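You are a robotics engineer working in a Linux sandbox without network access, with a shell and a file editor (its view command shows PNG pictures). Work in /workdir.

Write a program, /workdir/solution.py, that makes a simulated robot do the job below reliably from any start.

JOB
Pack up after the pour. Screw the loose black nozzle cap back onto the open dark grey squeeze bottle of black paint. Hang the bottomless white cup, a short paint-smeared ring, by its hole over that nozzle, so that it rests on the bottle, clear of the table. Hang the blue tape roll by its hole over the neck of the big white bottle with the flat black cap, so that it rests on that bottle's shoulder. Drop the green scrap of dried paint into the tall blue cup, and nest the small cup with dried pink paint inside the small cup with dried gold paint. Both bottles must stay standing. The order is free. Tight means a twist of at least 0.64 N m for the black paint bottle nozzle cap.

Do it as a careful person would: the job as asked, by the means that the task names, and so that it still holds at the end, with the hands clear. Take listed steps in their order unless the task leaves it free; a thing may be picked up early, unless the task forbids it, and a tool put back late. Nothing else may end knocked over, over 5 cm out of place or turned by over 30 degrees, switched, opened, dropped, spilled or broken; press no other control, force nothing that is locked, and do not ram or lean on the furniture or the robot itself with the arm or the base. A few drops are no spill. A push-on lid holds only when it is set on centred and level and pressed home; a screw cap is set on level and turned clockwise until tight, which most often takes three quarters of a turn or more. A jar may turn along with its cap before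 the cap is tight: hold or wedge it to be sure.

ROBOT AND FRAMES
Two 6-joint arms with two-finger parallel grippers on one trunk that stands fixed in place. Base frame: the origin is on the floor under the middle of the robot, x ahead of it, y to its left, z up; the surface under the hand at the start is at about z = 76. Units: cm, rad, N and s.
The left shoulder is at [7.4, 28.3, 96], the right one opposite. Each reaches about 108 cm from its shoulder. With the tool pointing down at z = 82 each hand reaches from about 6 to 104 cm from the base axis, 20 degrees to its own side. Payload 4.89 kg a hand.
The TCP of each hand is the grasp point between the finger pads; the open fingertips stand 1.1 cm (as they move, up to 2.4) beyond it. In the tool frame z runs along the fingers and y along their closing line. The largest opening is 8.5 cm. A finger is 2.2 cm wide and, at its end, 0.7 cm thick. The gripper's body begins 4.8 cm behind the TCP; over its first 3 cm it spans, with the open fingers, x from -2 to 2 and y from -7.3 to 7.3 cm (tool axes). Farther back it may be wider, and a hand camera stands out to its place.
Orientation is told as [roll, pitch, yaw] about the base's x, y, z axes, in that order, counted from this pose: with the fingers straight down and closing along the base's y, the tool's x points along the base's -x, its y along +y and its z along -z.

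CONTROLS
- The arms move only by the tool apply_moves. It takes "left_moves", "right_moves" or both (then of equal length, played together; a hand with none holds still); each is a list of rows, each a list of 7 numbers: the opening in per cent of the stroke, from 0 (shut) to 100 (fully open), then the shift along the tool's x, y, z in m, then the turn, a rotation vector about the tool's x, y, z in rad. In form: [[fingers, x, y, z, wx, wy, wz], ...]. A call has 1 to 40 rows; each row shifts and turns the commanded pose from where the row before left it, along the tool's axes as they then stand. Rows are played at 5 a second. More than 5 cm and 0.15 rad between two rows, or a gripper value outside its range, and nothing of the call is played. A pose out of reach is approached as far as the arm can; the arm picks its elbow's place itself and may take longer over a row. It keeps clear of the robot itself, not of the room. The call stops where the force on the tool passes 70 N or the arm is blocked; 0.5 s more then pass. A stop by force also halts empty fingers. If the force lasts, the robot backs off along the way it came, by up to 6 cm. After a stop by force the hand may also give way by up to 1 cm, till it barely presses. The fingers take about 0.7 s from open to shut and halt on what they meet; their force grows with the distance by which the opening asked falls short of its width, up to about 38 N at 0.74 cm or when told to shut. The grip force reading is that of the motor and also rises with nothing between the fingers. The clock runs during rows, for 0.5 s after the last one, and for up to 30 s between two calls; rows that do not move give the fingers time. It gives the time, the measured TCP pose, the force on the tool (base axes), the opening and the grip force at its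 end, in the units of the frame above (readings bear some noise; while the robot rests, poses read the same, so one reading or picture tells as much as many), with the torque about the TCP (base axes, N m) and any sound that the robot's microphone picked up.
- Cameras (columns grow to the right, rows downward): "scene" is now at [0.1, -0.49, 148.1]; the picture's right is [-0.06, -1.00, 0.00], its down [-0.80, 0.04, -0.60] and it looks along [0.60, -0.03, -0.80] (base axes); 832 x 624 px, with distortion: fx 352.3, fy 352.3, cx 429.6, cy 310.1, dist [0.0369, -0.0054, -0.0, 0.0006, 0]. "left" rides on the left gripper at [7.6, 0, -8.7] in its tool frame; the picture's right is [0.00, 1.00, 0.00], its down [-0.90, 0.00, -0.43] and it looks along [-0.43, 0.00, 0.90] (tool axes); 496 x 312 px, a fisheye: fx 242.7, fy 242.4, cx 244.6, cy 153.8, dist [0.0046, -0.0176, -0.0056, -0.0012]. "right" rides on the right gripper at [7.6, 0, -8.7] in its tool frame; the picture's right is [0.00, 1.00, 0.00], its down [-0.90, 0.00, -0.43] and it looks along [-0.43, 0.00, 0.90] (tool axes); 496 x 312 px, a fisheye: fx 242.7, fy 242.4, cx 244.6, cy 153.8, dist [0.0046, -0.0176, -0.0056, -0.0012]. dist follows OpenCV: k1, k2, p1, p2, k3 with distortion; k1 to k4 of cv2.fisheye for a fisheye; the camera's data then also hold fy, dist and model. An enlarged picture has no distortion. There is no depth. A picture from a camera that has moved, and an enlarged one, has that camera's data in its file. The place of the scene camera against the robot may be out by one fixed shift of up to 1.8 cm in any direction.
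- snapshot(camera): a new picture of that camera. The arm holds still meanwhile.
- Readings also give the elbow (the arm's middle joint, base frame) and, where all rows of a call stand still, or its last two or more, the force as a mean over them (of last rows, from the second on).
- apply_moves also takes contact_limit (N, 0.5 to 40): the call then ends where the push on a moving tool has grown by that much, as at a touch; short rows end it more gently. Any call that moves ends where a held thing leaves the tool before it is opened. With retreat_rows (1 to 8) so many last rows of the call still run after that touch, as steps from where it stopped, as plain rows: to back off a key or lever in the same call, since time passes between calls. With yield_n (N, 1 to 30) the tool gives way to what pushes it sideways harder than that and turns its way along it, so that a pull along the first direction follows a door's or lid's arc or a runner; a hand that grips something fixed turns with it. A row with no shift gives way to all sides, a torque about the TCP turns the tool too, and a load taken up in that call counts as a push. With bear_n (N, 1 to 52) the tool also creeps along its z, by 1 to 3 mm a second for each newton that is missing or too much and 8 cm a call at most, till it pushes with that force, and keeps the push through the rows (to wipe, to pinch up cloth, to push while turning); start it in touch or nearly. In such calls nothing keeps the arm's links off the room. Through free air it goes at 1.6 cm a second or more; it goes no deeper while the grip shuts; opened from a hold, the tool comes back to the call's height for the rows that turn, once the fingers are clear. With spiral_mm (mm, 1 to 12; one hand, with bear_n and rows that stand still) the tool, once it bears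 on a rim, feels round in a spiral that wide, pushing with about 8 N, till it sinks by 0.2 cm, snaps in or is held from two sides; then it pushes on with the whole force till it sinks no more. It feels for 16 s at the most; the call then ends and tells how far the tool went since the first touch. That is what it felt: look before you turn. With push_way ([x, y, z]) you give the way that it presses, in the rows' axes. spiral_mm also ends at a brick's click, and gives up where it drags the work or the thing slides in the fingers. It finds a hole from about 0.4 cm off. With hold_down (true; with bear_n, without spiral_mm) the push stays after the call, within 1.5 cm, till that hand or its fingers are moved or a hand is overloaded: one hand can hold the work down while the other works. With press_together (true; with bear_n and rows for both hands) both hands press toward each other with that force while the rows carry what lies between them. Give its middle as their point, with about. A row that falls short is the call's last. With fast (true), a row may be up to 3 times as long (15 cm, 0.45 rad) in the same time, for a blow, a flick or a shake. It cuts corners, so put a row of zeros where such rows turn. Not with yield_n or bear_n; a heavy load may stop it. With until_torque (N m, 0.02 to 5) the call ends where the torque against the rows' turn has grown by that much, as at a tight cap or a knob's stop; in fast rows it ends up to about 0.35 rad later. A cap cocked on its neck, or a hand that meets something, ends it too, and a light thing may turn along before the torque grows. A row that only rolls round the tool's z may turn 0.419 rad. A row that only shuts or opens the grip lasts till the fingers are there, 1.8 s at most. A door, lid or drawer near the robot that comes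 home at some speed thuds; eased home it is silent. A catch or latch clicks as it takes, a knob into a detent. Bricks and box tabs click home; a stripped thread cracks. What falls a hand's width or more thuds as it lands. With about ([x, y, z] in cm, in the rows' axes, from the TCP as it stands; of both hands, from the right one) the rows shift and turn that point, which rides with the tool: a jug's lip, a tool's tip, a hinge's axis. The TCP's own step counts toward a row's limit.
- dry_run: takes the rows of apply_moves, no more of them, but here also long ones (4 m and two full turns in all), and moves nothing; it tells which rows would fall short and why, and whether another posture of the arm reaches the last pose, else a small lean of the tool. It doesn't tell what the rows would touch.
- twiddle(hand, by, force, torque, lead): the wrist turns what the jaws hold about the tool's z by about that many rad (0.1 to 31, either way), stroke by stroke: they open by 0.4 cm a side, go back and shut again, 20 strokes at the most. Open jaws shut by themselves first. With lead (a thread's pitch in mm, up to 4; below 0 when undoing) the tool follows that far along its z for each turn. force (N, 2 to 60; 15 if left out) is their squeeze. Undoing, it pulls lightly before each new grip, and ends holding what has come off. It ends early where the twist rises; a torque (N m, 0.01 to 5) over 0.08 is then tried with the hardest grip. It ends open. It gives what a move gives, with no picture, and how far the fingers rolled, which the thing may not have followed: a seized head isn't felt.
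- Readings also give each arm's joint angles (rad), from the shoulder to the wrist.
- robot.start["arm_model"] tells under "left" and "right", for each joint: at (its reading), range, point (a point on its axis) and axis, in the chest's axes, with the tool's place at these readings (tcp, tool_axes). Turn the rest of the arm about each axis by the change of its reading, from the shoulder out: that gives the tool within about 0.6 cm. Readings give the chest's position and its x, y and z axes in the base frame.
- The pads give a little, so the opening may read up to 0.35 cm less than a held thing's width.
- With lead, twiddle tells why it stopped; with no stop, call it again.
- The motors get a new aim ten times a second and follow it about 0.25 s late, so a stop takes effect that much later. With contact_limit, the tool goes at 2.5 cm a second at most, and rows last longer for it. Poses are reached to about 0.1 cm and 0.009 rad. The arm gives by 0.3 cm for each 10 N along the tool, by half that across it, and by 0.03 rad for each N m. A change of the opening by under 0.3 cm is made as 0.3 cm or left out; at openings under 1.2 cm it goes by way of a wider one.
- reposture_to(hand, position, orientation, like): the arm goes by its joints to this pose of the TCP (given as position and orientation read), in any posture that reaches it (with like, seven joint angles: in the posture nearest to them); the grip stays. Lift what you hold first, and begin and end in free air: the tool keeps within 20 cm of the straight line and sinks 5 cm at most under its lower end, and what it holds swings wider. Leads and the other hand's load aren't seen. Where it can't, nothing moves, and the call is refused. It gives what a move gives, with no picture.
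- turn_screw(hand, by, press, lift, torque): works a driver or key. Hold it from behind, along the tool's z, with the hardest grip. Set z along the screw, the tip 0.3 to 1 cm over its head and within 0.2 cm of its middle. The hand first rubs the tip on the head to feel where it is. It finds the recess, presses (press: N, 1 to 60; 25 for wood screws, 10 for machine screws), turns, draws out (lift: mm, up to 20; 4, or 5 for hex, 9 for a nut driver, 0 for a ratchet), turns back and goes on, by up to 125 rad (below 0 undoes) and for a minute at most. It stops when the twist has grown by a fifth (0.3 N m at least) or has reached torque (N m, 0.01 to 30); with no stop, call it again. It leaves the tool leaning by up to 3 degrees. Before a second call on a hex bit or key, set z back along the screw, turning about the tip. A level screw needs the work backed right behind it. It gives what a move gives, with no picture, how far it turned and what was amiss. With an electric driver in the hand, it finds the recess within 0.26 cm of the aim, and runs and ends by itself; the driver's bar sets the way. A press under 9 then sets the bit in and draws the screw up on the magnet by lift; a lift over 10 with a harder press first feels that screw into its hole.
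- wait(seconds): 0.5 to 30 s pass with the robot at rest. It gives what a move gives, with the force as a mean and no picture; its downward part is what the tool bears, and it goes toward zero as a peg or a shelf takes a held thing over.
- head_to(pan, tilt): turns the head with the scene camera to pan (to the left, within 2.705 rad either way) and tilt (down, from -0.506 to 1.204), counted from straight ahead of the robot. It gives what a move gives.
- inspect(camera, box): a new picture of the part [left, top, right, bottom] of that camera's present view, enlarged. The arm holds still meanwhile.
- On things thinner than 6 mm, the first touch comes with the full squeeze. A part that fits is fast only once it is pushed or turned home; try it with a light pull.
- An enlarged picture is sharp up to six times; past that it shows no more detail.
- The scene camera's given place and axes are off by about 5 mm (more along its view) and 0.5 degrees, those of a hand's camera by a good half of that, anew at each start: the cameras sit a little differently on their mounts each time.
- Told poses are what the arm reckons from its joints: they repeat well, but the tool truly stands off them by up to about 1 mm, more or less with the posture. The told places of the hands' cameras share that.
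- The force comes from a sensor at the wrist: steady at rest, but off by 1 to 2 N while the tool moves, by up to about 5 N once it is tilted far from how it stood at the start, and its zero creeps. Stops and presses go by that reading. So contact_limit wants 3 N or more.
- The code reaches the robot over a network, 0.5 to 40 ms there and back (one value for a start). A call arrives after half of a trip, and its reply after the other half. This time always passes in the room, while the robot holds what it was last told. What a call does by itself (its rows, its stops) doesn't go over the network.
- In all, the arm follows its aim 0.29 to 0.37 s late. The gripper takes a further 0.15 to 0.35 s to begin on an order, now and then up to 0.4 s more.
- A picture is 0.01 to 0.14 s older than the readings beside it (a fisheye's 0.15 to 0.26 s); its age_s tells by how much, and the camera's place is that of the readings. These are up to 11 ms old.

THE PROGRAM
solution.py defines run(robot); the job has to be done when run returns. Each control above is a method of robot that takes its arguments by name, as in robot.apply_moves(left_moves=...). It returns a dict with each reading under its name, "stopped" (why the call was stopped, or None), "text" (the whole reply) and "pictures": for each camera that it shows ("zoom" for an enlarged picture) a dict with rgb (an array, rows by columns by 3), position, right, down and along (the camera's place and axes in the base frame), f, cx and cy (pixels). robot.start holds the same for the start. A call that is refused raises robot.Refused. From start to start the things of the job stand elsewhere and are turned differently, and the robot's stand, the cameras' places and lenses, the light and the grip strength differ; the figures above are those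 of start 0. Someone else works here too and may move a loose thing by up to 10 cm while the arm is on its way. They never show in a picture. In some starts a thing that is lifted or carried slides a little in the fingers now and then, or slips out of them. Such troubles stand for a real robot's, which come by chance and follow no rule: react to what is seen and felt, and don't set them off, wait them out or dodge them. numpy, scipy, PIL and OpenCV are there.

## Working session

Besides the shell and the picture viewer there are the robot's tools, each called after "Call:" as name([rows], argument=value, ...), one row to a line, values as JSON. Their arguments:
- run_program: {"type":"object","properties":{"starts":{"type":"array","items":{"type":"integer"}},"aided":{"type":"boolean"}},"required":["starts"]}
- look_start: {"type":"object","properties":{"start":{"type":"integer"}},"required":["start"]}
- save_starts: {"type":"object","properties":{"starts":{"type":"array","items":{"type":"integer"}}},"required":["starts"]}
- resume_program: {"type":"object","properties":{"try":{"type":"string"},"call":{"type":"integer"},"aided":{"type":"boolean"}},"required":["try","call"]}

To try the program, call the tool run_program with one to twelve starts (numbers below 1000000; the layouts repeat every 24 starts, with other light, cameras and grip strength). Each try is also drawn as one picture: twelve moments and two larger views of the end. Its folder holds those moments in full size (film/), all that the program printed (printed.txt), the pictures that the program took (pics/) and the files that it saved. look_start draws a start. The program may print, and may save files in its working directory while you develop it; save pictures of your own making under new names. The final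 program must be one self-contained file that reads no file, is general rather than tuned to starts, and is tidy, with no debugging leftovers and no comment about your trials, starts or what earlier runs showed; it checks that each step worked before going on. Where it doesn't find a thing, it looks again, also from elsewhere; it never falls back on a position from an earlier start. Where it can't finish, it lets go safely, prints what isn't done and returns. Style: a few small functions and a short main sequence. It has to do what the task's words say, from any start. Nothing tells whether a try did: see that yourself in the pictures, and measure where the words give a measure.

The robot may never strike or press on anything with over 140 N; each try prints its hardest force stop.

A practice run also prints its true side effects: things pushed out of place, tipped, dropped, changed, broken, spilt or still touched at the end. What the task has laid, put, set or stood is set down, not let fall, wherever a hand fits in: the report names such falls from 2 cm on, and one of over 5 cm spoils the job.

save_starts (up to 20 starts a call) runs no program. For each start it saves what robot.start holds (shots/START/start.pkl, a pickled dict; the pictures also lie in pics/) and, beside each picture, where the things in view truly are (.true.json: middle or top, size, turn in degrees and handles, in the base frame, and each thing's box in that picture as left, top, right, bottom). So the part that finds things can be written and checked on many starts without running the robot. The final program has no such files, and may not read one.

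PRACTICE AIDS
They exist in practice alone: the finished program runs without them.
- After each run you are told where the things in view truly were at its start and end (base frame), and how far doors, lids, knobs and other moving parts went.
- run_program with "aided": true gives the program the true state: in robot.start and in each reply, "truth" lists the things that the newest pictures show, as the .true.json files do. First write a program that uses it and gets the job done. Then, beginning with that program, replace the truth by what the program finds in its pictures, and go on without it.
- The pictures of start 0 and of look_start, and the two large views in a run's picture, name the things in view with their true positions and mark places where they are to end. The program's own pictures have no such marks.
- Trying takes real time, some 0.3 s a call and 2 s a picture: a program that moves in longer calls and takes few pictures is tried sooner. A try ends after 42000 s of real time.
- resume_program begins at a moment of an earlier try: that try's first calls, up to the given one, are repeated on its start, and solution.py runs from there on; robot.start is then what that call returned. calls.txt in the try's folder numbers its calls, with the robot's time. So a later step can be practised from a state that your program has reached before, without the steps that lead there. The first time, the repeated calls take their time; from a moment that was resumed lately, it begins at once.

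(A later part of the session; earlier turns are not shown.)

```bash
cd /workdir && wc -l dev/sol.py && sed -n 1,420p dev/sol.py
```

```text
1096 dev/sol.py
"""Packs up after the pour: nests the cups, bins the scrap, caps the black bottle, hangs the ring and the tape.

Lengths are in cm. A thing's pose is its middle and its axis; a hand's pose is its place and roll, pitch, yaw.
"""
from collections import namedtuple
from contextlib import contextmanager, suppress
from functools import lru_cache
from itertools import chain

import cv2
import numpy as np
from scipy.optimize import least_squares
from scipy.spatial.transform import Rotation

TABLE = 76.0
CANVAS, BOX_TOP = TABLE + 8.9, TABLE + 22.2
# Counted from the box's near wall and the table's left edge: the table's front, the box's middle and its half sizes.
APRON, BOX_MIDDLE, BOX_HALF = 30.1, np.array([32.25, -45.5]), np.array([32.25, 36.5])
UP = np.array([0.0, 0.0, 1.0])
LIFT = np.array([0.0, 0.0, 1.0, 0.0, 0.0, 0.0])
AXIS_WEIGHT = np.array([1, 1, 1, 3, 3, 3])
DOWN = np.diag([-1.0, 1.0, -1.0])
SIDE = {'left': 1, 'right': -1}
SEEN, LIKELY, SURE = 0.27, 0.35, 0.42
CUPS, TALL = ('blue', 'gold', 'pink'), ('black', 'white', 'blue')
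PITCHES = (0, 15, 30, 45, 60, -15, -22, -30, -37, -45, -52, -60)
RNG = np.random.default_rng(0)

# Outline of each thing about its axis: radius, height, and the colour of the face that follows.
SHAPES = {
    'black': [(0, 0, 'slate'), (3.58, 0, 'slate'), (3.63, 16.6, 'slate'), (2.42, 18.9, 'slate'), (2.15, 19.1, 'slate'),
              (2.1, 20.8, 'black'), (2.05, 15, 'black'), (0, 15, '')],
    'white': [(0, 0, 'white'), (4.02, 0, 'white'), (4.02, 20.4, 'white'), (3.5, 21.45, 'white'), (1.65, 23.1, 'dark'),
              (1.68, 25, 'dark'), (0, 25, '')],
    'blue': [(0, 0, 'sky'), (3.05, 0, 'sky'), (4.4, 11, 'sky'), (3, 0.3, 'sky'), (0, 0.3, '')],
    'tape': [(3.78, 0, 'core'), (4.12, 0, 'blue'), (5.57, 0, 'blue'), (5.57, 2.45, 'blue'), (4.12, 2.45, 'core'),
             (3.78, 2.45, 'core'), (3.78, 0, '')],
    'pink': [(0, 0, 'rosy'), (2.2, 0, 'rosy'), (3, 5.8, 'rosy'), (3.08, 5.95, 'pink'), (2.05, 0.2, 'pink'),
             (0, 0.2, '')],
    'gold': [(0, 0, 'grey'), (2.1, 0, 'grey'), (2.97, 5.95, 'gold'), (2.05, 0.2, 'gold'), (0, 0.2, '')],
    'cap': [(0, 1.2, 'dark'), (2.35, 1.2, 'black'), (2.35, 0, 'dark'), (2.58, 0, 'black'), (2.52, 1.4, 'dark'),
            (0.65, 1.42, 'black'), (0.23, 4.4, 'black'), (0, 4.4, '')],
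    'ring': [(3.35, 0, 'lilac'), (3.25, 0.1, 'lilac'), (2.72, 3.75, 'lilac'), (3.2, 0.1, 'lilac'), (3.35, 0, '')],
    'scrap': [(0, 0, 'green'), (0.65, 0, 'green'), (0.65, 5, 'green'), (0, 5, '')],
}
# Tilts, in degrees, at which a thing comes to rest after a fall.
FALLEN = {'cap': (91, 127), 'ring': (99, 180), 'pink': (81, 180), 'tape': (90,)}
# Middle and spread of each colour in log(red/green), log(blue/green) and log brightness.
COLOURS = {
    'slate': ((-0.05, 0.16, -0.65), (0.09, 0.09, 0.35)), 'dark': ((0, 0.06, -0.9), (0.09, 0.1, 0.4)),
    'black': ((0, 0.06, -1.1), (0.1, 0.14, 0.5)), 'white': ((0.02, 0, -0.1), (0.08, 0.08, 0.4)),
    'lilac': ((0.02, 0.08, 0.05), (0.1, 0.09, 0.36)), 'core': ((0.1, -0.16, -0.4), (0.1, 0.12, 0.5)),
    'blue': ((-0.3, 0.46, -0.45), (0.12, 0.13, 0.6)), 'sky': ((-0.39, 0.39, -0.45), (0.14, 0.13, 0.5)),
    'grey': ((0.1, -0.05, -0.3), (0.25, 0.25, 0.5)), 'pink': ((0.85, 0.55, -0.7), (0.3, 0.22, 0.7)),
    'gold': ((0.34, -0.85, -0.8), (0.12, 0.35, 0.6)), 'green': ((-0.33, -0.55, -0.5), (0.11, 0.18, 0.6)),
    'rosy': ((0.22, 0.1, -0.1), (0.26, 0.2, 0.38)),
}
TABLE_HUE = (0.025, -0.045)
# Openings round a thing, on it, asked of it (None: by feel) and to let it go; where the pads hold it, along its axis
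# and short of the tips; by how many rad the fingers may slant against it; for a grip on a wall, how far from the axis
# that is and how the hand rolls; and the hand's pitches in degrees, the usual one first.
Grip = namedtuple('Grip', 'wide width tight release along depth slant aside roll pitches', defaults=(0, 0, PITCHES))
GRIPS = {
    'pink': Grip(3, 0.6, 0, 1.5, 2.1, 0.8, 0.55, 2.65, 0.14),
    'scrap': Grip(6.6, 4.2, 3.9, 5.4, 0, 0.6, 0.3),
    'cap': Grip(7.2, 5.1, 0, 6.5, -1.3, 0.7, 2),
    'ring': Grip(3, 0.6, 0, 1.5, 0.7, 0.85, 0.6, 2.85, -0.14),
    'tape': Grip(4.5, 1.95, 0, 2.6, 0.4, 0.85, 0.8, 4.7),
    'black': Grip(7.2, 4.5, 0, 6.5, 9.8, 0.8, 0.1),
    'white': Grip(6, 3.4, 0, 5.5, 11.8, 0.8, 0.1),
    'blue': Grip(3, 0.6, 0, 1.5, 4.5, 0.8, 0.1, 4.05, 0.12),
}
BOTTLE_GRIP = Grip(8.5, 7.1, 6.4, 8.5, 1.8, 0.8, 1, pitches=(-65, -55))
SCREW_GRIP = GRIPS['cap']._replace(pitches=(0,))
PINCH = Grip(8.5, 2, None, 8.5, 0, 1.2, 3.2)
# What a thing goes on or into, the height of its middle there, the play in that height, and how far the
# hand moves on to see past it.
Goal = namedtuple('Goal', 'base height play ahead')
GOALS = {
    'pink': Goal('gold', 5, 0.8, 3), 'scrap': Goal('blue', 10.5, 2, 4), 'cap': Goal('black', 22, 0.45, 3),
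    'ring': Goal('cap', 20, 2.1, 3), 'tape': Goal('white', 21.9, 1.9, 0),
}


class Trouble(Exception):
    """A step did not go as it should."""


class Cramped(Trouble):
    """No hand has the room or the reach for a step."""


class Missing(Trouble):
    """A thing that is needed has not been found."""


class Things(dict):
    """The poses of the things that have been found."""

    def __missing__(self, kind):
        raise Missing(f'the {kind} is not in sight')


@contextmanager
def noting(subject):
    """Report trouble and carry on."""
    try:
        yield
    except Trouble as trouble:
        print(f'Trouble with {subject}: {trouble}.')


# ---------------------------------------------------------------- shapes

def unit(v):
    return v / (np.linalg.norm(v, axis=-1, keepdims=True) + 1e-9)


def outline(kind):
    """Radii and heights of a thing's outline, counted from its middle."""
    r, z = np.array([point[:2] for point in SHAPES[kind]], float).T
    return r, z - z.max() / 2


def surface(kind, pose):
    """Points on a thing, by turn about its axis and by corner of its outline."""
    r, z = outline(kind)
    side, turn = unit(np.cross(pose[3:], [0.6, 0.8, 0.3])), np.linspace(0, 2 * np.pi, 17)[:, None, None]
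    return pose[:3] + z[:, None] * pose[3:] + r[:, None] * (np.cos(turn) * side + np.sin(turn) * np.cross(pose[3:], side))


def bounds(kind, pose):
    """The heights of a thing's foot and top, and its radius on the floor plan."""
    points = surface(kind, pose)
    return points[..., 2].min(), points[..., 2].max(), np.linalg.norm(points[..., :2] - pose[:2], axis=-1).max()


def leaning(tilts):
    """Axes with these tilts, in degrees, toward all sides."""
    return np.array([(np.sin(t) * np.cos(a), np.sin(t) * np.sin(a), np.cos(t)) for t in np.radians(tilts)
                     for a in np.linspace(0, 2 * np.pi, max(1, round(18 * np.sin(t))), endpoint=False)])


def rests(kind, level, fallen=True):
    """Poses in which a thing can rest at the origin of a surface at this level."""
    axes = [(1, 0, 0)] if kind == 'scrap' else leaning((0,) + FALLEN.get(kind, ()) * fallen)
    return np.array([(0, 0, level - bounds(kind, np.r_[0, 0, 0, a])[0], *a) for a in axes])


def cast(kind, eye, targets):
    """Where the rays from eye to targets first meet a thing: the share of the way, and the face."""
    r, z = outline(kind)
    z = z + 1e-4 * np.arange(len(z))
    slope, ray = np.diff(r) / np.diff(z), (targets - eye)[:, :, None]
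    base, rise = r[:-1] + slope * (eye[2] - z[:-1]), slope * ray[:, 2]
    a, b = ray[:, 0] ** 2 + ray[:, 1] ** 2 - rise ** 2, eye[0] * ray[:, 0] - base * rise
    with np.errstate(invalid='ignore', divide='ignore'):
        t = (-b - np.sign(np.diff(z)) * np.sqrt(b * b - a * (eye[0] ** 2 - base ** 2))) / a
        share = (eye[2] + t * ray[:, 2] - z[:-1]) / np.diff(z)
        t = np.where((share >= 0) & (share <= 1) & (t > 0), t, np.inf)
    return t.min(1), t.argmin(1)


def visible_edges(kind, eye):
    """Points, with their tangents, on the rims, colour borders and flanks of a thing that the eye sees."""
    r, z = outline(kind)
    dr, dz, gap, edges = np.diff(r), np.diff(z), np.hypot(r.max(), z.max()) / 10, []
    colours = [point[2] for point in SHAPES[kind][:-1]]
    for i in range(len(dr)):
        turn = np.linspace(0, 2 * np.pi, int(2 * np.pi * r[i] / min(gap, 0.4)), endpoint=False)
        facing = [dz[j] * (eye[0] * np.cos(turn) - r[i]) > dr[j] * (eye[2] - z[i]) for j in (i - 1, i)]
        for a in turn[(facing[0] != facing[1]) | (colours[i - 1] != colours[i])]:
            edges.append((r[i] * np.cos(a), r[i] * np.sin(a), z[i], -np.sin(a), np.cos(a), 0))
        cos = (r[i] + dr[i] / dz[i] * (eye[2] - z[i])) / eye[0] if dz[i] > 0 else 1
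        for sin in (np.sqrt(1 - cos ** 2), -np.sqrt(1 - cos ** 2)) if abs(cos) < 1 else ():
            start, way = np.array([r[i] * cos, r[i] * sin, z[i]]), np.array([dr[i] * cos, dr[i] * sin, dz[i]])
            count = round(np.linalg.norm(np.cross(way, unit(eye))) / gap)
            edges += [(*(start + way * (k + 0.5) / count), *unit(way)) for k in range(count)]
    edges = np.array(edges)
    return edges[cast(kind, eye, edges[:, :3])[0] > 1 - 0.03 / np.linalg.norm(eye)]


@lru_cache(maxsize=None)
def template(kind, elevation, distance):
    """What an eye in a thing's xz plane sees: points on edges, along them and on faces, and the faces' colours."""
    r, z = outline(kind)
    sin, cos = np.sin(elevation), np.cos(elevation)
    eye = max(distance, 1.2 * np.hypot(r.max(), z.max())) * np.array([cos, 0, sin])
    edges, across = visible_edges(kind, eye), np.linspace(-1, 1, 23)
    grid = np.stack(np.meshgrid(across * r.max(), across * (abs(r.max() * sin) + z.max() * cos)), -1).reshape(-1, 2)
    grid = grid @ [[0, 1, 0], [-sin, 0, cos]]
    share, face = cast(kind, eye, grid)
    hit = np.flatnonzero(np.isfinite(share))
    hit = hit[::len(hit) // 64 + 1]
    points = np.vstack([edges[:, :3], edges[:, :3] + 0.1 * edges[:, 3:], eye + share[hit, None] * (grid[hit] - eye)])
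    colours = np.float32([COLOURS[point[2]] for point in SHAPES[kind][:-1]])
    return points.astype(np.float32), len(edges), colours[face[hit]]


# ---------------------------------------------------------------- seeing

class View:
    """One picture with its camera."""

    def __init__(self, camera, picture, error, tint):
        self.camera, self.picture, self.maps = camera, picture, {}
        self.correct(error)
        self.log = np.log(picture['rgb'].astype(np.float32) + 15) - np.float32([tint[0], 0, tint[1]])
        red, green, blue = cv2.split(self.log)
        light = (red + green + blue) / 3
        self.colour = cv2.merge([red - green, blue - green, light - float(np.percentile(light, 78))])
        rows, columns = np.indices(light.shape)
        rim = picture['f'] if picture.get('model') == 'fisheye' else np.inf
        self.free = np.float32(np.hypot(columns - picture['cx'], rows - picture['cy']) < rim)

    def correct(self, error):
        """Take a shift and a turn of the camera, both in its own axes, into account."""
        axes = np.array([self.picture[name] for name in ('right', 'down', 'along')], float).T
        self.place = np.float32(self.picture['position'] + axes @ error[:3])
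        self.axes = np.float32(axes @ Rotation.from_rotvec(error[3:]).as_matrix())

    def project(self, points):
        lens = self.picture
        x, y, z = np.moveaxis((np.float32(points) - self.place) @ self.axes, -1, 0)
        k, off = [float(value) for value in lens.get('dist', (0, 0))], np.hypot(x, y) + 1e-6
        if lens.get('model') == 'fisheye':
            angle = np.arctan2(off, z)
            a = np.minimum(angle, 1.3) ** 2
            scale = angle * (1 + a * (k[0] + a * (k[1] + a * (k[2] + a * k[3])))) / off
        else:
            angle = off / np.maximum(z, 1e-3)
            a = np.minimum(angle, 1.7) ** 2
            scale = angle * (1 + a * (k[0] + a * k[1])) / off
        across, down = lens['f'] * scale * x, lens.get('fy', lens['f']) * scale * y
        return np.float32(across + lens['cx']), np.float32(down + lens['cy'])

    def hide(self, corners):
        """Leave out the part of the picture that a convex body covers."""
        pixels = np.clip(np.stack(self.project(corners.reshape(-1, 3)), -1), -5000, 5000)
        cv2.fillConvexPoly(self.free, cv2.convexHull(np.int32(pixels.round())), 0)

    def hide_thing(self, kind, pose):
        points = surface(kind, pose)
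        for i in range(len(points) - 1):
            self.hide(points[i:i + 2])

    def hide_things(self, things):
        for kind, pose in things.items():
            self.hide_thing(kind, pose)

    def edges(self, blur):
        """Each pixel's edge strength against its surround, as a vector at twice the edge's angle."""
        if blur not in self.maps:
            smooth = cv2.GaussianBlur(self.log, None, blur)
            gx, gy = cv2.Sobel(smooth, -1, 1, 0), cv2.Sobel(smooth, -1, 0, 1)
            xx, xy, yy = (gx * gx).sum(2), (gx * gy).sum(2), (gy * gy).sum(2)
            size = np.sqrt(xx + yy) + 1e-6
            norm = size * (cv2.dilate(size, np.ones((4 * blur + 1,) * 2)) + 0.5 / blur)
            self.maps[blur] = cv2.merge([(yy - xx) / norm, -2 * xy / norm])
        return self.maps[blur]

    def match(self, points, count, colours, edges):
        """How well rows of template points lie on edges and on faces of the right colour."""
        u, v = self.project(points)
        free = cv2.remap(self.free, u, v, cv2.INTER_NEAREST)
        du, dv = u[:, count:2 * count] - u[:, :count], v[:, count:2 * count] - v[:, :count]
        field = cv2.remap(edges, u[:, :count], v[:, :count], cv2.INTER_LINEAR)
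        edge = (field[..., 0] * (du * du - dv * dv) + field[..., 1] * 2 * du * dv) / (du * du + dv * dv + 1e-9)
        edge = (edge * free[:, :count]).sum(1) / (0.75 * free[:, :count] + 0.25).sum(1)
        miss = cv2.remap(self.colour, u, v, cv2.INTER_NEAREST)[:, 2 * count:] - colours[:, 0]
        miss, free = np.minimum(((miss / colours[:, 1]) ** 2).sum(2), 8), free[:, 2 * count:]
        miss = ((miss * free + 0.8 * (1 - free)).sum(1) + 8) / ((0.9 * free + 0.1).sum(1) + 1)
        return edge * np.exp(-np.maximum(miss - 2.5, 0) / 2)

    def score(self, kind, poses, slack):
        """How well a thing in each of the poses, which are good to slack cm, matches the picture."""
        middle, axis = poses[:, :3], poses[:, 3:]
        way, distance = unit(self.place - middle), np.linalg.norm(self.place - middle, axis=1) + 1
        side = unit(np.cross(axis, way + 1e-6))
        frames = np.float32(np.stack([np.cross(side, axis), side, axis], 1))
        keys = np.round(np.arcsin(np.clip((way * axis).sum(1), -1, 1)) * 15.2) + 1j * np.round(np.log(distance) * 5)
        blur = 2 ** int(np.clip(np.round(np.log2(0.4 * slack * self.picture['f'] / distance.min())), 0, 3))
        scores = np.zeros(len(poses))
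        for key in np.unique(keys):
            points, count, colours = template(kind, key.real / 15.4, np.exp(key.imag / 5) - 1)
            rows = np.flatnonzero(keys == key)
            scores[rows] = self.match(middle[rows, None] + points @ frames[rows], count, colours, self.edges(blur))
        return scores

    def refine(self, kind, pose, spread):
        """Best score and pose near the given pose; the rows of spread are the shifts and turns allowed."""
        twist = np.zeros(6)
        for _ in range(30):
            twists = twist + np.r_[[np.zeros(6)], RNG.standard_normal((80, len(spread))) @ spread]
            poses = np.c_[pose[:3] + twists[:, :3], Rotation.from_rotvec(twists[:, 3:]).apply(pose[3:])]
            slack = np.linalg.norm(poses.std(0) * AXIS_WEIGHT)
            scores = self.score(kind, poses, slack)
            best = np.argsort(-scores)[:12]
            twist, spread = twists[best].mean(0), (twists[best] - twist) / np.sqrt(12)
            if slack < 0.04:
                break
        return scores[best[0]], poses[best[0]]

    def unchanged(self, earlier):
        """The pixels that show, with all around them, the same bare background as an earlier view."""
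        change = cv2.GaussianBlur(self.log - earlier.log, None, 1.5)
        same = np.abs(change - np.median(change, (0, 1))).max(2) < 0.15
        return cv2.erode(same * self.free * earlier.free, np.ones((13, 13)))

    def plan(self, image, low, high, level):
        """An image of this view, laid out on a level plane between two corners in cells of 1/8 cm."""
        x, y = np.meshgrid(*[np.arange(a, b, 0.125) for a, b in zip(low, high)], indexing='ij')
        return cv2.remap(image, *self.project(np.dstack([x, y, np.full_like(x, level)])), cv2.INTER_LINEAR)


def best_of(matches):
    return max(matches, key=lambda match: match[0], default=(0, None))


def search_scrap(view, low, high, level):
    """Score and pose of the green patch that is most like the scrap in size."""
    low, high, (middle, spread) = np.subtract(low, 3), np.add(high, 3), COLOURS['green']
    green = (((view.plan(view.colour, low, high, level) - middle) / spread) ** 2).sum(2) < 6
    green &= view.plan(view.free, low, high, level) > 0.5
    count, labels = cv2.connectedComponents(cv2.morphologyEx(np.uint8(green), cv2.MORPH_CLOSE, np.ones((5, 5))))
    matches = []
    for label in range(1, count):
        points = low + np.argwhere(labels == label) / 8
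        axes = np.linalg.svd(points - points.mean(0), full_matrices=False)[2]
        if len(axes) == 2:
            spans = points @ axes.T
            miss = np.log(len(points) / 64 / 8.5) ** 2 + 4 * np.log((np.ptp(spans[:, 0]) + 0.1) / 5) ** 2
            matches.append((0.6 * np.exp(-miss / 2), np.r_[(spans.min(0) + spans.max(0)) / 2 @ axes, level, axes[0], 0]))
    return best_of(matches)


def search(view, kind, low, high, poses, possible=None):
    """Best score and pose of a thing, given its poses at the origin, between two corners of the floor plan."""
    if kind == 'scrap':
        return search_scrap(view, low, high, poses[0, 2])
    step = outline(kind)[0].max() / 3
    x, y = np.meshgrid(*[np.arange(a, b + step, step) for a, b in zip(low, high)])
    poses = (np.c_[x.ravel(), y.ravel(), np.zeros((x.size, 4))][:, None] + poses).reshape(-1, 6)
    poses = poses[possible(poses[:, :3])] if possible else poses
    if not len(poses):
        return 0, None
    scores = np.concatenate([view.score(kind, part, step) for part in np.array_split(poses, len(poses) // 4000 + 1)])
    poses = np.repeat(poses[np.argsort(-scores)[:150]], 10, 0)
    poses[:, :2] += RNG.uniform(-step / 2, step / 2, (len(poses), 2))
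    scores, matches = view.score(kind, poses, step / 3), []
    while len(matches) < 4 and scores.max() > max(0.6 * best_of(matches)[0], 0.03):
        pose = poses[scores.argmax()]
        matches.append(view.refine(kind, pose, np.diag([step / 3, step / 3, 0, 0, 0, 0.15])))
        scores[np.linalg.norm((poses - pose) * AXIS_WEIGHT, axis=1) < 2] = 0
    return best_of(matches)


def track(view, kind, pose, radius, others=()):
    """Score and pose of a thing near its last pose: lying as it did, or in one of the other poses."""
    poses = np.array([pose * [0, 0, 1, 1, 1, 1], *others])
    return search(view, kind, pose[:2] - radius, pose[:2] + radius, poses)


def loosen(view, kind, match):
    """The match, or a clearly better one for which the thing tilts, rises or sinks."""
    if kind not in FALLEN or not 0 < match[0] < SURE + 0.06:
        return match
    loose = best_of(view.refine(kind, match[1], np.diag([0.3, 0.3, 0.5, 0.12, 0.12, 0.12])) for _ in range(2))
    return loose if loose[0] > match[0] + 0.06 else match


def table_marks(view):
    """The x of the box's near wall, from its long rims and the table's front edge; the y of the table's left edge."""
    lines = [(-APRON, TABLE, 1), (0, BOX_TOP, 1), (2 * BOX_HALF[0], BOX_TOP, 4)]
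    strength = sum(view.plan(view.edges(blur)[..., 0], (40 + x, -20), (80 + x, 20), z).mean(1)[:300]
                   for x, z, blur in lines)
    if strength.max() < 0.5:
        raise Trouble('the table with the cardboard box is not in sight')
    wall = 40 + strength.argmax() / 8
    light = np.median(view.plan(view.colour[..., 2], (wall - 24, 25), (wall - 2, 80), TABLE), 0)
    return np.array([wall, 25.5 + (light[:-8] - light[8:]).argmax() / 8])


def table_tint(view, wall):
    """By how much the colour of the table in front of the box is off in a view."""
    strip = (wall - APRON + 2, -30), (wall - 2, 30), TABLE
    hues = view.plan(view.colour, *strip)[view.plan(view.free, *strip) > 0.5, :2]
    return np.median(hues, 0) - TABLE_HUE if len(hues) > 10000 else np.zeros(2)


# ---------------------------------------------------------------- moving

def axes_of(poses):
    return Rotation.from_euler('xyz', poses[..., 3:]).as_matrix() @ DOWN


def hand_turns(pitches, step, first=0):
    """Poses of a hand at the origin, with these pitches and a yaw every step degrees from the first on."""
    yaws = first + np.radians(range(0, 360, step))
    return np.array([(0, 0, 0, 0, pitch, yaw) for pitch in np.radians(pitches) for yaw in yaws])


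def tips(width):
    """How far the fingertips stand beyond the TCP at this opening."""
    return np.sqrt(32.5 - (width / 2 - 0.6) ** 2) - 3.28


def hand_blocks(width):
    """Points that fill the blocks of a hand, in its own axes; the six blocks of the fingers come first."""
    y, z = width / 2, tips(width)
    finger = np.array([((-1.1, y, z - 3.75), (1.1, y + 1.4, z)), ((-1.4, y - 0.3, z - 5.5), (1.4, y + 3.3, z - 3.75)),
                       ((-2, 0, -7.8), (2, max(y + 3.1, 6), -4.8))])
    body = [((-3.75, -3.75, -20), (3.75, 3.75, -7.8)), ((-5.5, -2.5, -11.5), (9.7, 2.5, -8))]
    return [np.stack(np.meshgrid(*[np.linspace(a, b, int(abs(b - a) / 3.5) + 2) for a, b in block.T]), -1).reshape(-1, 3)
            for block in np.vstack([finger, finger * [1, -1, 1], body])]


def arm_shape(hand, poses):
    """For poses of a hand: the arm's heading, points along its wrist and forearm, and how far its reach is overstepped."""
    along, shoulder = axes_of(poses)[..., 2], np.array([6, 42 * SIDE[hand], 96])
```

```bash
cd /workdir && sed -n 420,780p dev/sol.py
```

```text
    along, shoulder = axes_of(poses)[..., 2], np.array([6, 42 * SIDE[hand], 96])
    wrist = poses[:, :3] - 24.2 * along
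    x, y = (wrist - shoulder)[:, :2].T
    heading = np.arctan2(y, x) + SIDE[hand] * np.arcsin(np.minimum(13.3 / np.hypot(x, y), 1))
    across = np.c_[-np.sin(heading), np.cos(heading), 0 * heading]
    joint = wrist + 10 * unit(np.cross(across, along))
    end = joint + 13.3 * SIDE[hand] * across
    span, way = np.linalg.norm(end - shoulder, axis=1, keepdims=True), unit(end - shoulder)
    middle = (span + 270 / span) / 2
    elbow = shoulder + middle * way + np.sqrt(np.maximum(42.5 ** 2 - middle ** 2, 0)) * np.cross(way, across)
    strain = np.maximum(span[:, 0] - 80.5, 0) + np.maximum(29 - np.hypot(x, y), 0)
    return heading, np.stack([wrist, joint, (joint + end) / 2, *np.linspace(end, elbow, 9)], 1), strain


def between(poses, step, turn=0.14, sink=np.inf):
    """The way through the poses in steps no longer than step cm, turn rad and, downward, sink cm."""
    way = [poses[0]]
    for a, b in zip(poses, poses[1:]):
        count = int(max(np.linalg.norm((b - a)[:3]) / step, np.abs(b - a)[3:].sum() / turn, (a - b)[2] / sink)) + 1
        way += list(np.linspace(a, b, count + 1)[1:])
    return np.array(way)


def backed(poses, distance):
    """Poses of a hand, drawn back along its fingers."""
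    return poses - distance * np.concatenate([axes_of(poses)[..., 2], 0 * poses[..., 3:]], -1)


def to_world(hand_pose, pose):
    axes = axes_of(hand_pose)
    return np.r_[hand_pose[:3] + axes @ pose[:3], axes @ pose[3:]]


def to_hand(hand_pose, pose):
    axes = axes_of(hand_pose)
    return np.r_[(pose[:3] - hand_pose[:3]) @ axes, pose[3:] @ axes]


class Rig:
    """The robot, with what is known of its cameras and of the things around it."""

    def __init__(self, robot):
        self.robot, self.readings = robot, dict(robot.start)
        self.errors = {camera: np.zeros(6) for camera in ('scene', *SIDE)}
        self.tints = dict.fromkeys(self.errors, (0, 0))
        self.opening = dict.fromkeys(SIDE, 8.5)
        self.things, self.homes, self.loads, self.grips = Things(), {}, {}, {}
        self.marks, self.backdrop, self.blanks = np.array([1000, 0]), None, []
        self.done, self.tight = [], False

    def call(self, name, **arguments):
        try:
            reply = getattr(self.robot, name)(**arguments)
        except self.robot.Refused as refusal:
            raise Trouble(f'{name} was refused: {refusal}') from refusal
        self.readings.update(reply)
        return reply

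    def pose(self, hand):
        """The hand's pose, its yaw counted the way that the wrist is wound."""
        pose, joints = np.r_[self.readings[hand + '_position'], self.readings[hand + '_orientation']], self.readings[hand + '_joint angles']
        pose[5] += 2 * np.pi * round((SIDE[hand] * (joints[6] - joints[0]) - pose[5]) / (2 * np.pi))
        return pose

    def width(self, hand):
        return self.readings[hand + '_gripper_width']

    def force(self, hand):
        return self.readings[hand + '_gripper_force']

    def view(self, camera, picture):
        view = View(camera, picture, self.errors[camera], self.tints[camera])
        if camera in SIDE:
            for block in hand_blocks(self.width(camera))[:6]:
                view.hide(self.pose(camera)[:3] + block @ axes_of(self.pose(camera)).T)
        return view

    def look(self, camera):
        return self.view(camera, self.call('snapshot', camera=camera)['pictures'][camera])

    def zoom(self, view, point):
        """An enlarged view of what lies round a point."""
        size = np.array(view.free.shape[::-1])
        corner = np.clip(np.array(view.project(point)) - 0.2 * size, 0, 0.6 * size)
        box = np.r_[corner, corner + 0.4 * size].astype(int).tolist()
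        return self.view(view.camera, self.call('inspect', camera=view.camera, box=box)['pictures']['zoom'])

    def rows(self, hand, way):
        axes = axes_of(way)
        shifts = np.einsum('nij,ni->nj', axes[:-1], np.diff(way[:, :3], axis=0)) / 100
        turns = Rotation.from_matrix(axes[:-1].transpose(0, 2, 1) @ axes[1:]).as_rotvec()
        return np.c_[np.full(len(turns), self.opening[hand] / 8.5 * 100), shifts, turns].tolist()

    def move(self, hand, poses, touch=None, step=4.0):
        """Go through the poses; tells whether the hand got there without a touch of that many N."""
        rows = self.rows(hand, between([self.pose(hand), *poses], step, sink=2))
        for i in range(0, len(rows), 40):
            stop = self.call('apply_moves', **{hand + '_moves': rows[i:i + 40]}, **({'contact_limit': touch} if touch else {}))['stopped']
            if stop and touch and 'as much as was asked' in stop:
                return False
            if stop:
                raise Trouble(stop)
        if np.linalg.norm((self.pose(hand) - poses[-1])[:3]) > 2:
            raise Trouble(f'the {hand} hand fell short')
        return True

    def fingers(self, hand, opening):
        self.opening[hand] = min(opening, 8.5)
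        self.call('apply_moves', **{hand + '_moves': self.rows(hand, np.array([self.pose(hand)] * 3))})

    def reaches(self, hand, poses):
        rows = self.rows(hand, between([self.pose(hand), *poses], 25, 0.8))
        return 'every row is in reach' in self.call('dry_run', **{hand + '_moves': rows[:40]})['text']

    def gaps(self, points, spared=None, cups_tall=False):
        """How far each point is from the box, the canvas in it and the things, but for those at the spared place."""
        off = points[..., :2] - self.marks - BOX_MIDDLE
        walls = np.maximum(self.marks[0] - points[..., 0], (BOX_HALF - 1.5 - np.abs(off)).min(-1))
        canvas = np.linalg.norm(off, axis=-1) - 17.5
        gaps = np.minimum(np.maximum(walls, points[..., 2] - BOX_TOP), np.maximum(canvas, points[..., 2] - CANVAS))
        for kind, pose in self.things.items():
            if spared is None or np.linalg.norm(pose[:2] - spared[:2]) > 2.5:
                _, top, radius = bounds(kind, pose)
                beside = np.hypot(points[..., 0] - pose[0], points[..., 1] - pose[1]) - radius
                above = -np.inf if cups_tall and kind in CUPS else points[..., 2] - top
                gaps = np.minimum(gaps, np.maximum(beside, above))
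        return gaps

    def room(self, hand, poses, opening, spared=None):
        """For each pose, the smallest gap that the hand, its load and the arm leave."""
        points = np.vstack(hand_blocks(opening))
        if hand in self.loads:
            points = np.vstack([points, surface(*self.loads[hand])[::2].reshape(-1, 3)])
        gaps = self.gaps(poses[:, None, :3] + points @ axes_of(poses).transpose(0, 2, 1), spared)
        return np.minimum(gaps.min(1), self.gaps(arm_shape(hand, poses)[1], spared).min(1) - 4.3)

    def routes(self, hand, goal):
        """Ways to the goal, best first: short, clear of everything, and with no load over an open cup."""
        start, routes = self.pose(hand), []
        aside = np.r_[np.cross(unit((goal - start)[:3] * [1, 1, 0]), UP), 0, 0, 0]
        for rise in (0, 4, 8, 13, 19, 26, 34):
            height = max(start[2], goal[2]) + rise
            for early, bow, late in ((0, 0, 1), (0.4, 0, 1), (0, 0, 0.6), (0, 13, 1), (0, -13, 1)):
                tops = [start + share * (goal - start) for share in (early, 0.5, late)]
                tops = [top + (height - top[2]) * LIFT + bow * aside * (i == 1) for i, top in enumerate(tops)]
                way = between([start, *tops, goal], 3, 0.3)
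                cost = 20 * np.maximum(3 - self.room(hand, way, max(self.opening[hand], self.width(hand))), 0) ** 2
                cost += np.linalg.norm(np.diff(way[:, :3], axis=0, prepend=way[:1, :3]), axis=1) + 10 * arm_shape(hand, way)[2]
                if hand in self.loads:
                    cost += 2 * np.maximum(5 - self.gaps(way[:, :3], goal, cups_tall=True), 0)
                routes.append((cost.sum(), [*tops, goal]))
        routes.sort(key=lambda route: route[0])
        return [way for cost, way in routes if cost < routes[0][0] + 70]

    def travel(self, hand, goal):
        routes = self.routes(hand, goal)
        self.move(hand, next((way for way in routes if self.reaches(hand, way)), routes[0]))

    def park(self, *hands):
        for hand in hands:
            home = np.array([40, 52 * SIDE[hand], TABLE + 38, 0, 0, 0])
            if np.linalg.norm(self.pose(hand) - home) > 1:
                self.travel(hand, home)

    def choose(self, hands, poses, costs, opening, spared, floor):
        """The cheapest hand and pose that has room, also on the way in, and is in reach."""
        options, body = [], np.vstack(hand_blocks(opening)[4:])
        height = (poses[:, None, :3] + body @ axes_of(poses).transpose(0, 2, 1))[..., 2].min(1) - floor
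        for hand in hands:
            heading, arm, strain = arm_shape(hand, poses)
            twist = (poses[:, 5] - heading + np.pi) % (2 * np.pi) - np.pi
            room = [self.room(hand, backed(poses, back), opening, spared) for back in (0, 3, 6, 10)]
            room = np.min([*room, height, arm[..., 2].min(1) - TABLE - 5], 0)
            total = costs + np.maximum(2 - room, 0) ** 2 + strain + 0.25 * twist ** 2
            total += 0.03 * np.abs(arm[:, 0, 1] - 42 * SIDE[hand])
            for i in np.flatnonzero((room > -0.3) & (np.abs(twist) < 2.9) & np.isfinite(costs)):
                options.append((total[i], hand, np.r_[poses[i, :5], heading[i] + twist[i]]))
        for _, hand, pose in sorted(options, key=lambda option: option[0])[:25]:
            if self.reaches(hand, [*self.routes(hand, backed(pose, 10))[0], pose]):
                return hand, pose
        raise Cramped('no hand has room or reach')


# ---------------------------------------------------------------- finding

def face_table(rig):
    """Turn the head to the table, and learn from the table's colour how each camera is tinted."""
    views = {camera: rig.view(camera, picture) for camera, picture in rig.robot.start['pictures'].items()}
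    rig.call('head_to', pan=0, tilt=0.9)
    rig.park(*SIDE)
    rig.marks = table_marks(rig.look('scene'))
    rig.tints.update({camera: table_tint(view, rig.marks[0]) for camera, view in views.items()})


def overview(rig):
    """A view from the head with the known things left out; notes which of them have been moved."""
    rig.park(*SIDE)
    view = rig.look('scene')
    rig.marks = table_marks(view)
    for kind in filter(rig.things.__contains__, SHAPES):
        if track(view, kind, rig.things[kind], 1)[0] < SEEN / 2:
            score, pose = track(view, kind, rig.things[kind], 11)
            if score > SURE:
                rig.things[kind] = pose
        view.hide_thing(kind, rig.things[kind])
    return view


def look_down(rig, place):
    """A view from the nearer hand, held open over a place."""
    hand = 'left' if place[1] > 0 else 'right'
    rig.park(*set(SIDE) - {hand})
    rig.opening[hand] = 8.5
    rig.travel(hand, np.r_[place, 0, 0, 0])
    return rig.look(hand)


def close_views(rig, into_box):
    """Views of the table from above, with the known things left out."""
    for place in [(12, -35), (12, -57)] * into_box + [(-2, -28), (-2, -50), (-2, -70), (-16, -72), (-16, -27)]:
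        view = look_down(rig, np.r_[rig.marks + place, TABLE + 34])
        view.hide_things(rig.things)
        yield view


def open_places(rig, view):
    """A test for free places where a lost thing may lie: changed since the backdrop, or hidden from the head."""
    bare, wall = view.unchanged(rig.backdrop), rig.marks[0]

    def possible(places):
        u, v = np.int32(view.project(places))
        way = places - view.place
        walled = (places[:, 0] > wall) & (view.place[2] + way[:, 2] / way[:, 0] * (wall - view.place[0]) < BOX_TOP + 1)
        free = rig.gaps(places) > 0.5
        for blank in rig.blanks:
            free &= np.linalg.norm(places - blank, axis=1) > 3
        return free & (walled | (bare[v.clip(0, len(bare) - 1), u.clip(0, bare.shape[1] - 1)] == 0))
    return possible


def hunt(rig, view, kind, possible):
    """Score and pose of a thing: standing anywhere or, given a test of places, also fallen there."""
    fallen = possible is not None
    areas = [((-APRON, -140 if fallen else -110), (-2, 0), TABLE)] if fallen or kind != 'ring' else []
    if kind == 'ring':
        areas.append((BOX_MIDDLE - 20, BOX_MIDDLE + 20, CANVAS))
        areas += [(BOX_MIDDLE - BOX_HALF + 2, BOX_MIDDLE + BOX_HALF - 2, TABLE + 0.6)] * fallen
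    return best_of(search(view, kind, rig.marks + low, rig.marks + high, rests(kind, level, fallen), possible)
                   for low, high, level in areas)


def confirm(rig, view, kind, pose, fallen):
    """Score and pose of a thing in an enlarged view of the place where it seems to be."""
    view = rig.zoom(view, pose[:3])
    view.hide_things(rig.things)
    return loosen(view, kind, track(view, kind, pose, 1.5, rests(kind, bounds(kind, pose)[0], fallen)))


def survey(rig, wanted, lost=False):
    """Find the wanted things: from the head and, while one is in doubt, from above with the hands."""
    best = dict.fromkeys(wanted, (SEEN, None))
    for kind in wanted:
        rig.things.pop(kind, None)
    first = overview(rig)
    possible = open_places(rig, first) if lost else None
    for view in chain([first], close_views(rig, 'ring' in wanted)):
        for kind in filter(lambda kind: kind not in rig.things, 2 * wanted):
            score, pose = hunt(rig, view, kind, possible)
            if score > SEEN / 2:
                view.hide_thing(kind, pose)
                match = (score, pose) if score > SURE and not lost else confirm(rig, view, kind, pose, lost)
                best[kind] = best_of([best[kind], match])
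            if best[kind][0] > (SURE + 0.04 if lost else LIKELY):
                rig.things[kind] = best[kind][1]
        if all(kind in rig.things for kind in wanted):
            break
    rig.things.update({kind: pose for kind, (score, pose) in best.items() if score > SEEN})
    if not lost and any(kind in rig.things for kind in wanted):
        rig.backdrop = first


def relocate(rig, view, kind):
    """Score and pose of a thing where it was last seen, or as far from there as someone may have moved it."""
    pose = rig.things[kind]
    if kind in FALLEN and pose[5] < 0.97:
        return track(view, kind, pose, 1.5, rests(kind, bounds(kind, pose)[0]))
    match = track(view, kind, pose, 1)
    if match[0] > SURE:
        return match
    view.hide_things({other: place for other, place in rig.things.items() if np.linalg.norm((place - pose)[:2]) > 4})
    moved = track(view, kind, pose, 11)
    return moved if moved[0] > max(match[0] + 0.03, LIKELY) else match


def adjust(rig, sightings):
    """Fit the cameras' errors and the things' places to all the rays along which things were seen."""
    kinds, cameras = sorted({kind for _, _, kind, _ in sightings}), list(rig.errors)
    old = np.array([rig.errors[camera] for camera in cameras])
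    likely = np.array([[1.2] * 3 + [0.01] * 3] + [[0.25, 0.25, 0.4] + [0.006] * 3] * 2)

    def misses(values):
        changes, places, out = values[:18].reshape(3, 6), values[18:].reshape(-1, 2), []
        for camera, view, kind, pose in sightings:
            change = changes[cameras.index(camera)]
            ray = (np.r_[places[kinds.index(kind)], pose[2]] - view.place) @ view.axes - change[:3]
            out.append(np.cross(ray - np.cross(change[3:], ray), unit((pose[:3] - view.place) @ view.axes)) / 0.08)
        return np.r_[np.ravel(out), ((old + changes) / likely).ravel()]

    start = np.r_[np.zeros(18), np.ravel([rig.things[kind][:2] for kind in kinds])]
    values = least_squares(misses, least_squares(misses, start, loss='soft_l1').x, loss='cauchy', f_scale=2).x
    rig.errors = dict(zip(cameras, old + values[:18].reshape(3, 6)))
    for kind, place in zip(kinds, values[18:].reshape(-1, 2)):
        rig.things[kind][:2] = place


def calibrate(rig):
    """Look at the same things from several sides, to learn how each camera truly sits."""
    views, (x, y) = [('scene', rig.look('scene'))], rig.things['black'][:2]
    for hand in SIDE:
        for back, yaw in ((0, -np.pi / 2), (14, 0), (0, np.pi / 2)):
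            rig.travel(hand, np.array([x - back, y, TABLE + 28, 0, 0, yaw]))
            views.append((hand, rig.look(hand)))
        rig.park(hand)
    for radius in (5, 0.5):
        sightings = []
        for camera, view in views:
            view.correct(rig.errors[camera])
            for kind, pose in rig.things.items():
                score, found = track(view, kind, pose, radius)
                if score > LIKELY:
                    sightings.append((camera, view, kind, found))
        adjust(rig, sightings)


# ---------------------------------------------------------------- handling

def pitch_to_right(axes):
    """The pitch at which a hand holds upright what has these axes in it."""
    return np.arctan2(axes[..., 0], -axes[..., 2])


def seat(rig, kind):
    """The pose of a thing that is where it belongs."""
    return np.r_[rig.things[GOALS[kind].base][:2], TABLE + GOALS[kind].height, UP]


def grasps(kind, pose, grip):
    """Poses in which a hand can take the thing, and what speaks against each."""
    axis = np.cross(pose[3:], UP) if kind == 'scrap' else pose[3:]
    poses = hand_turns(grip.pitches, 15, np.arctan2(axis[1], axis[0]) if abs(axis[2]) < 0.98 else 0)
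    poses[:, 3] = grip.roll
    axes = axes_of(poses)
    slant = (poses[:, 4] if kind == 'scrap' else pitch_to_right(axis @ axes)) - poses[0, 4]
    back = tips(grip.width) - grip.depth - 0.6 * np.sin(slant[:, None]) ** 2
    poses[:, :3] = pose[:3] + grip.along * pose[3:] - grip.aside * axes[..., 1] - back * axes[..., 2]
    lowest = (poses[:, None, :3] + hand_blocks(grip.width)[0] @ axes.transpose(0, 2, 1))[..., 2].min(1)
    poses[:, 2] += np.maximum(bounds(kind, pose)[0] + 0.05 - lowest, 0)
    skew = np.abs(axes[..., 1] @ axis) / (1.01 if grip is PINCH else 0.28)
    costs = 3 * skew ** 2 + 4 * np.abs(slant) / grip.slant + 3 * np.maximum(-0.8 - slant, 0)
    return poses, np.where((skew < 1) & (np.abs(slant) < grip.slant), costs, np.inf)
```

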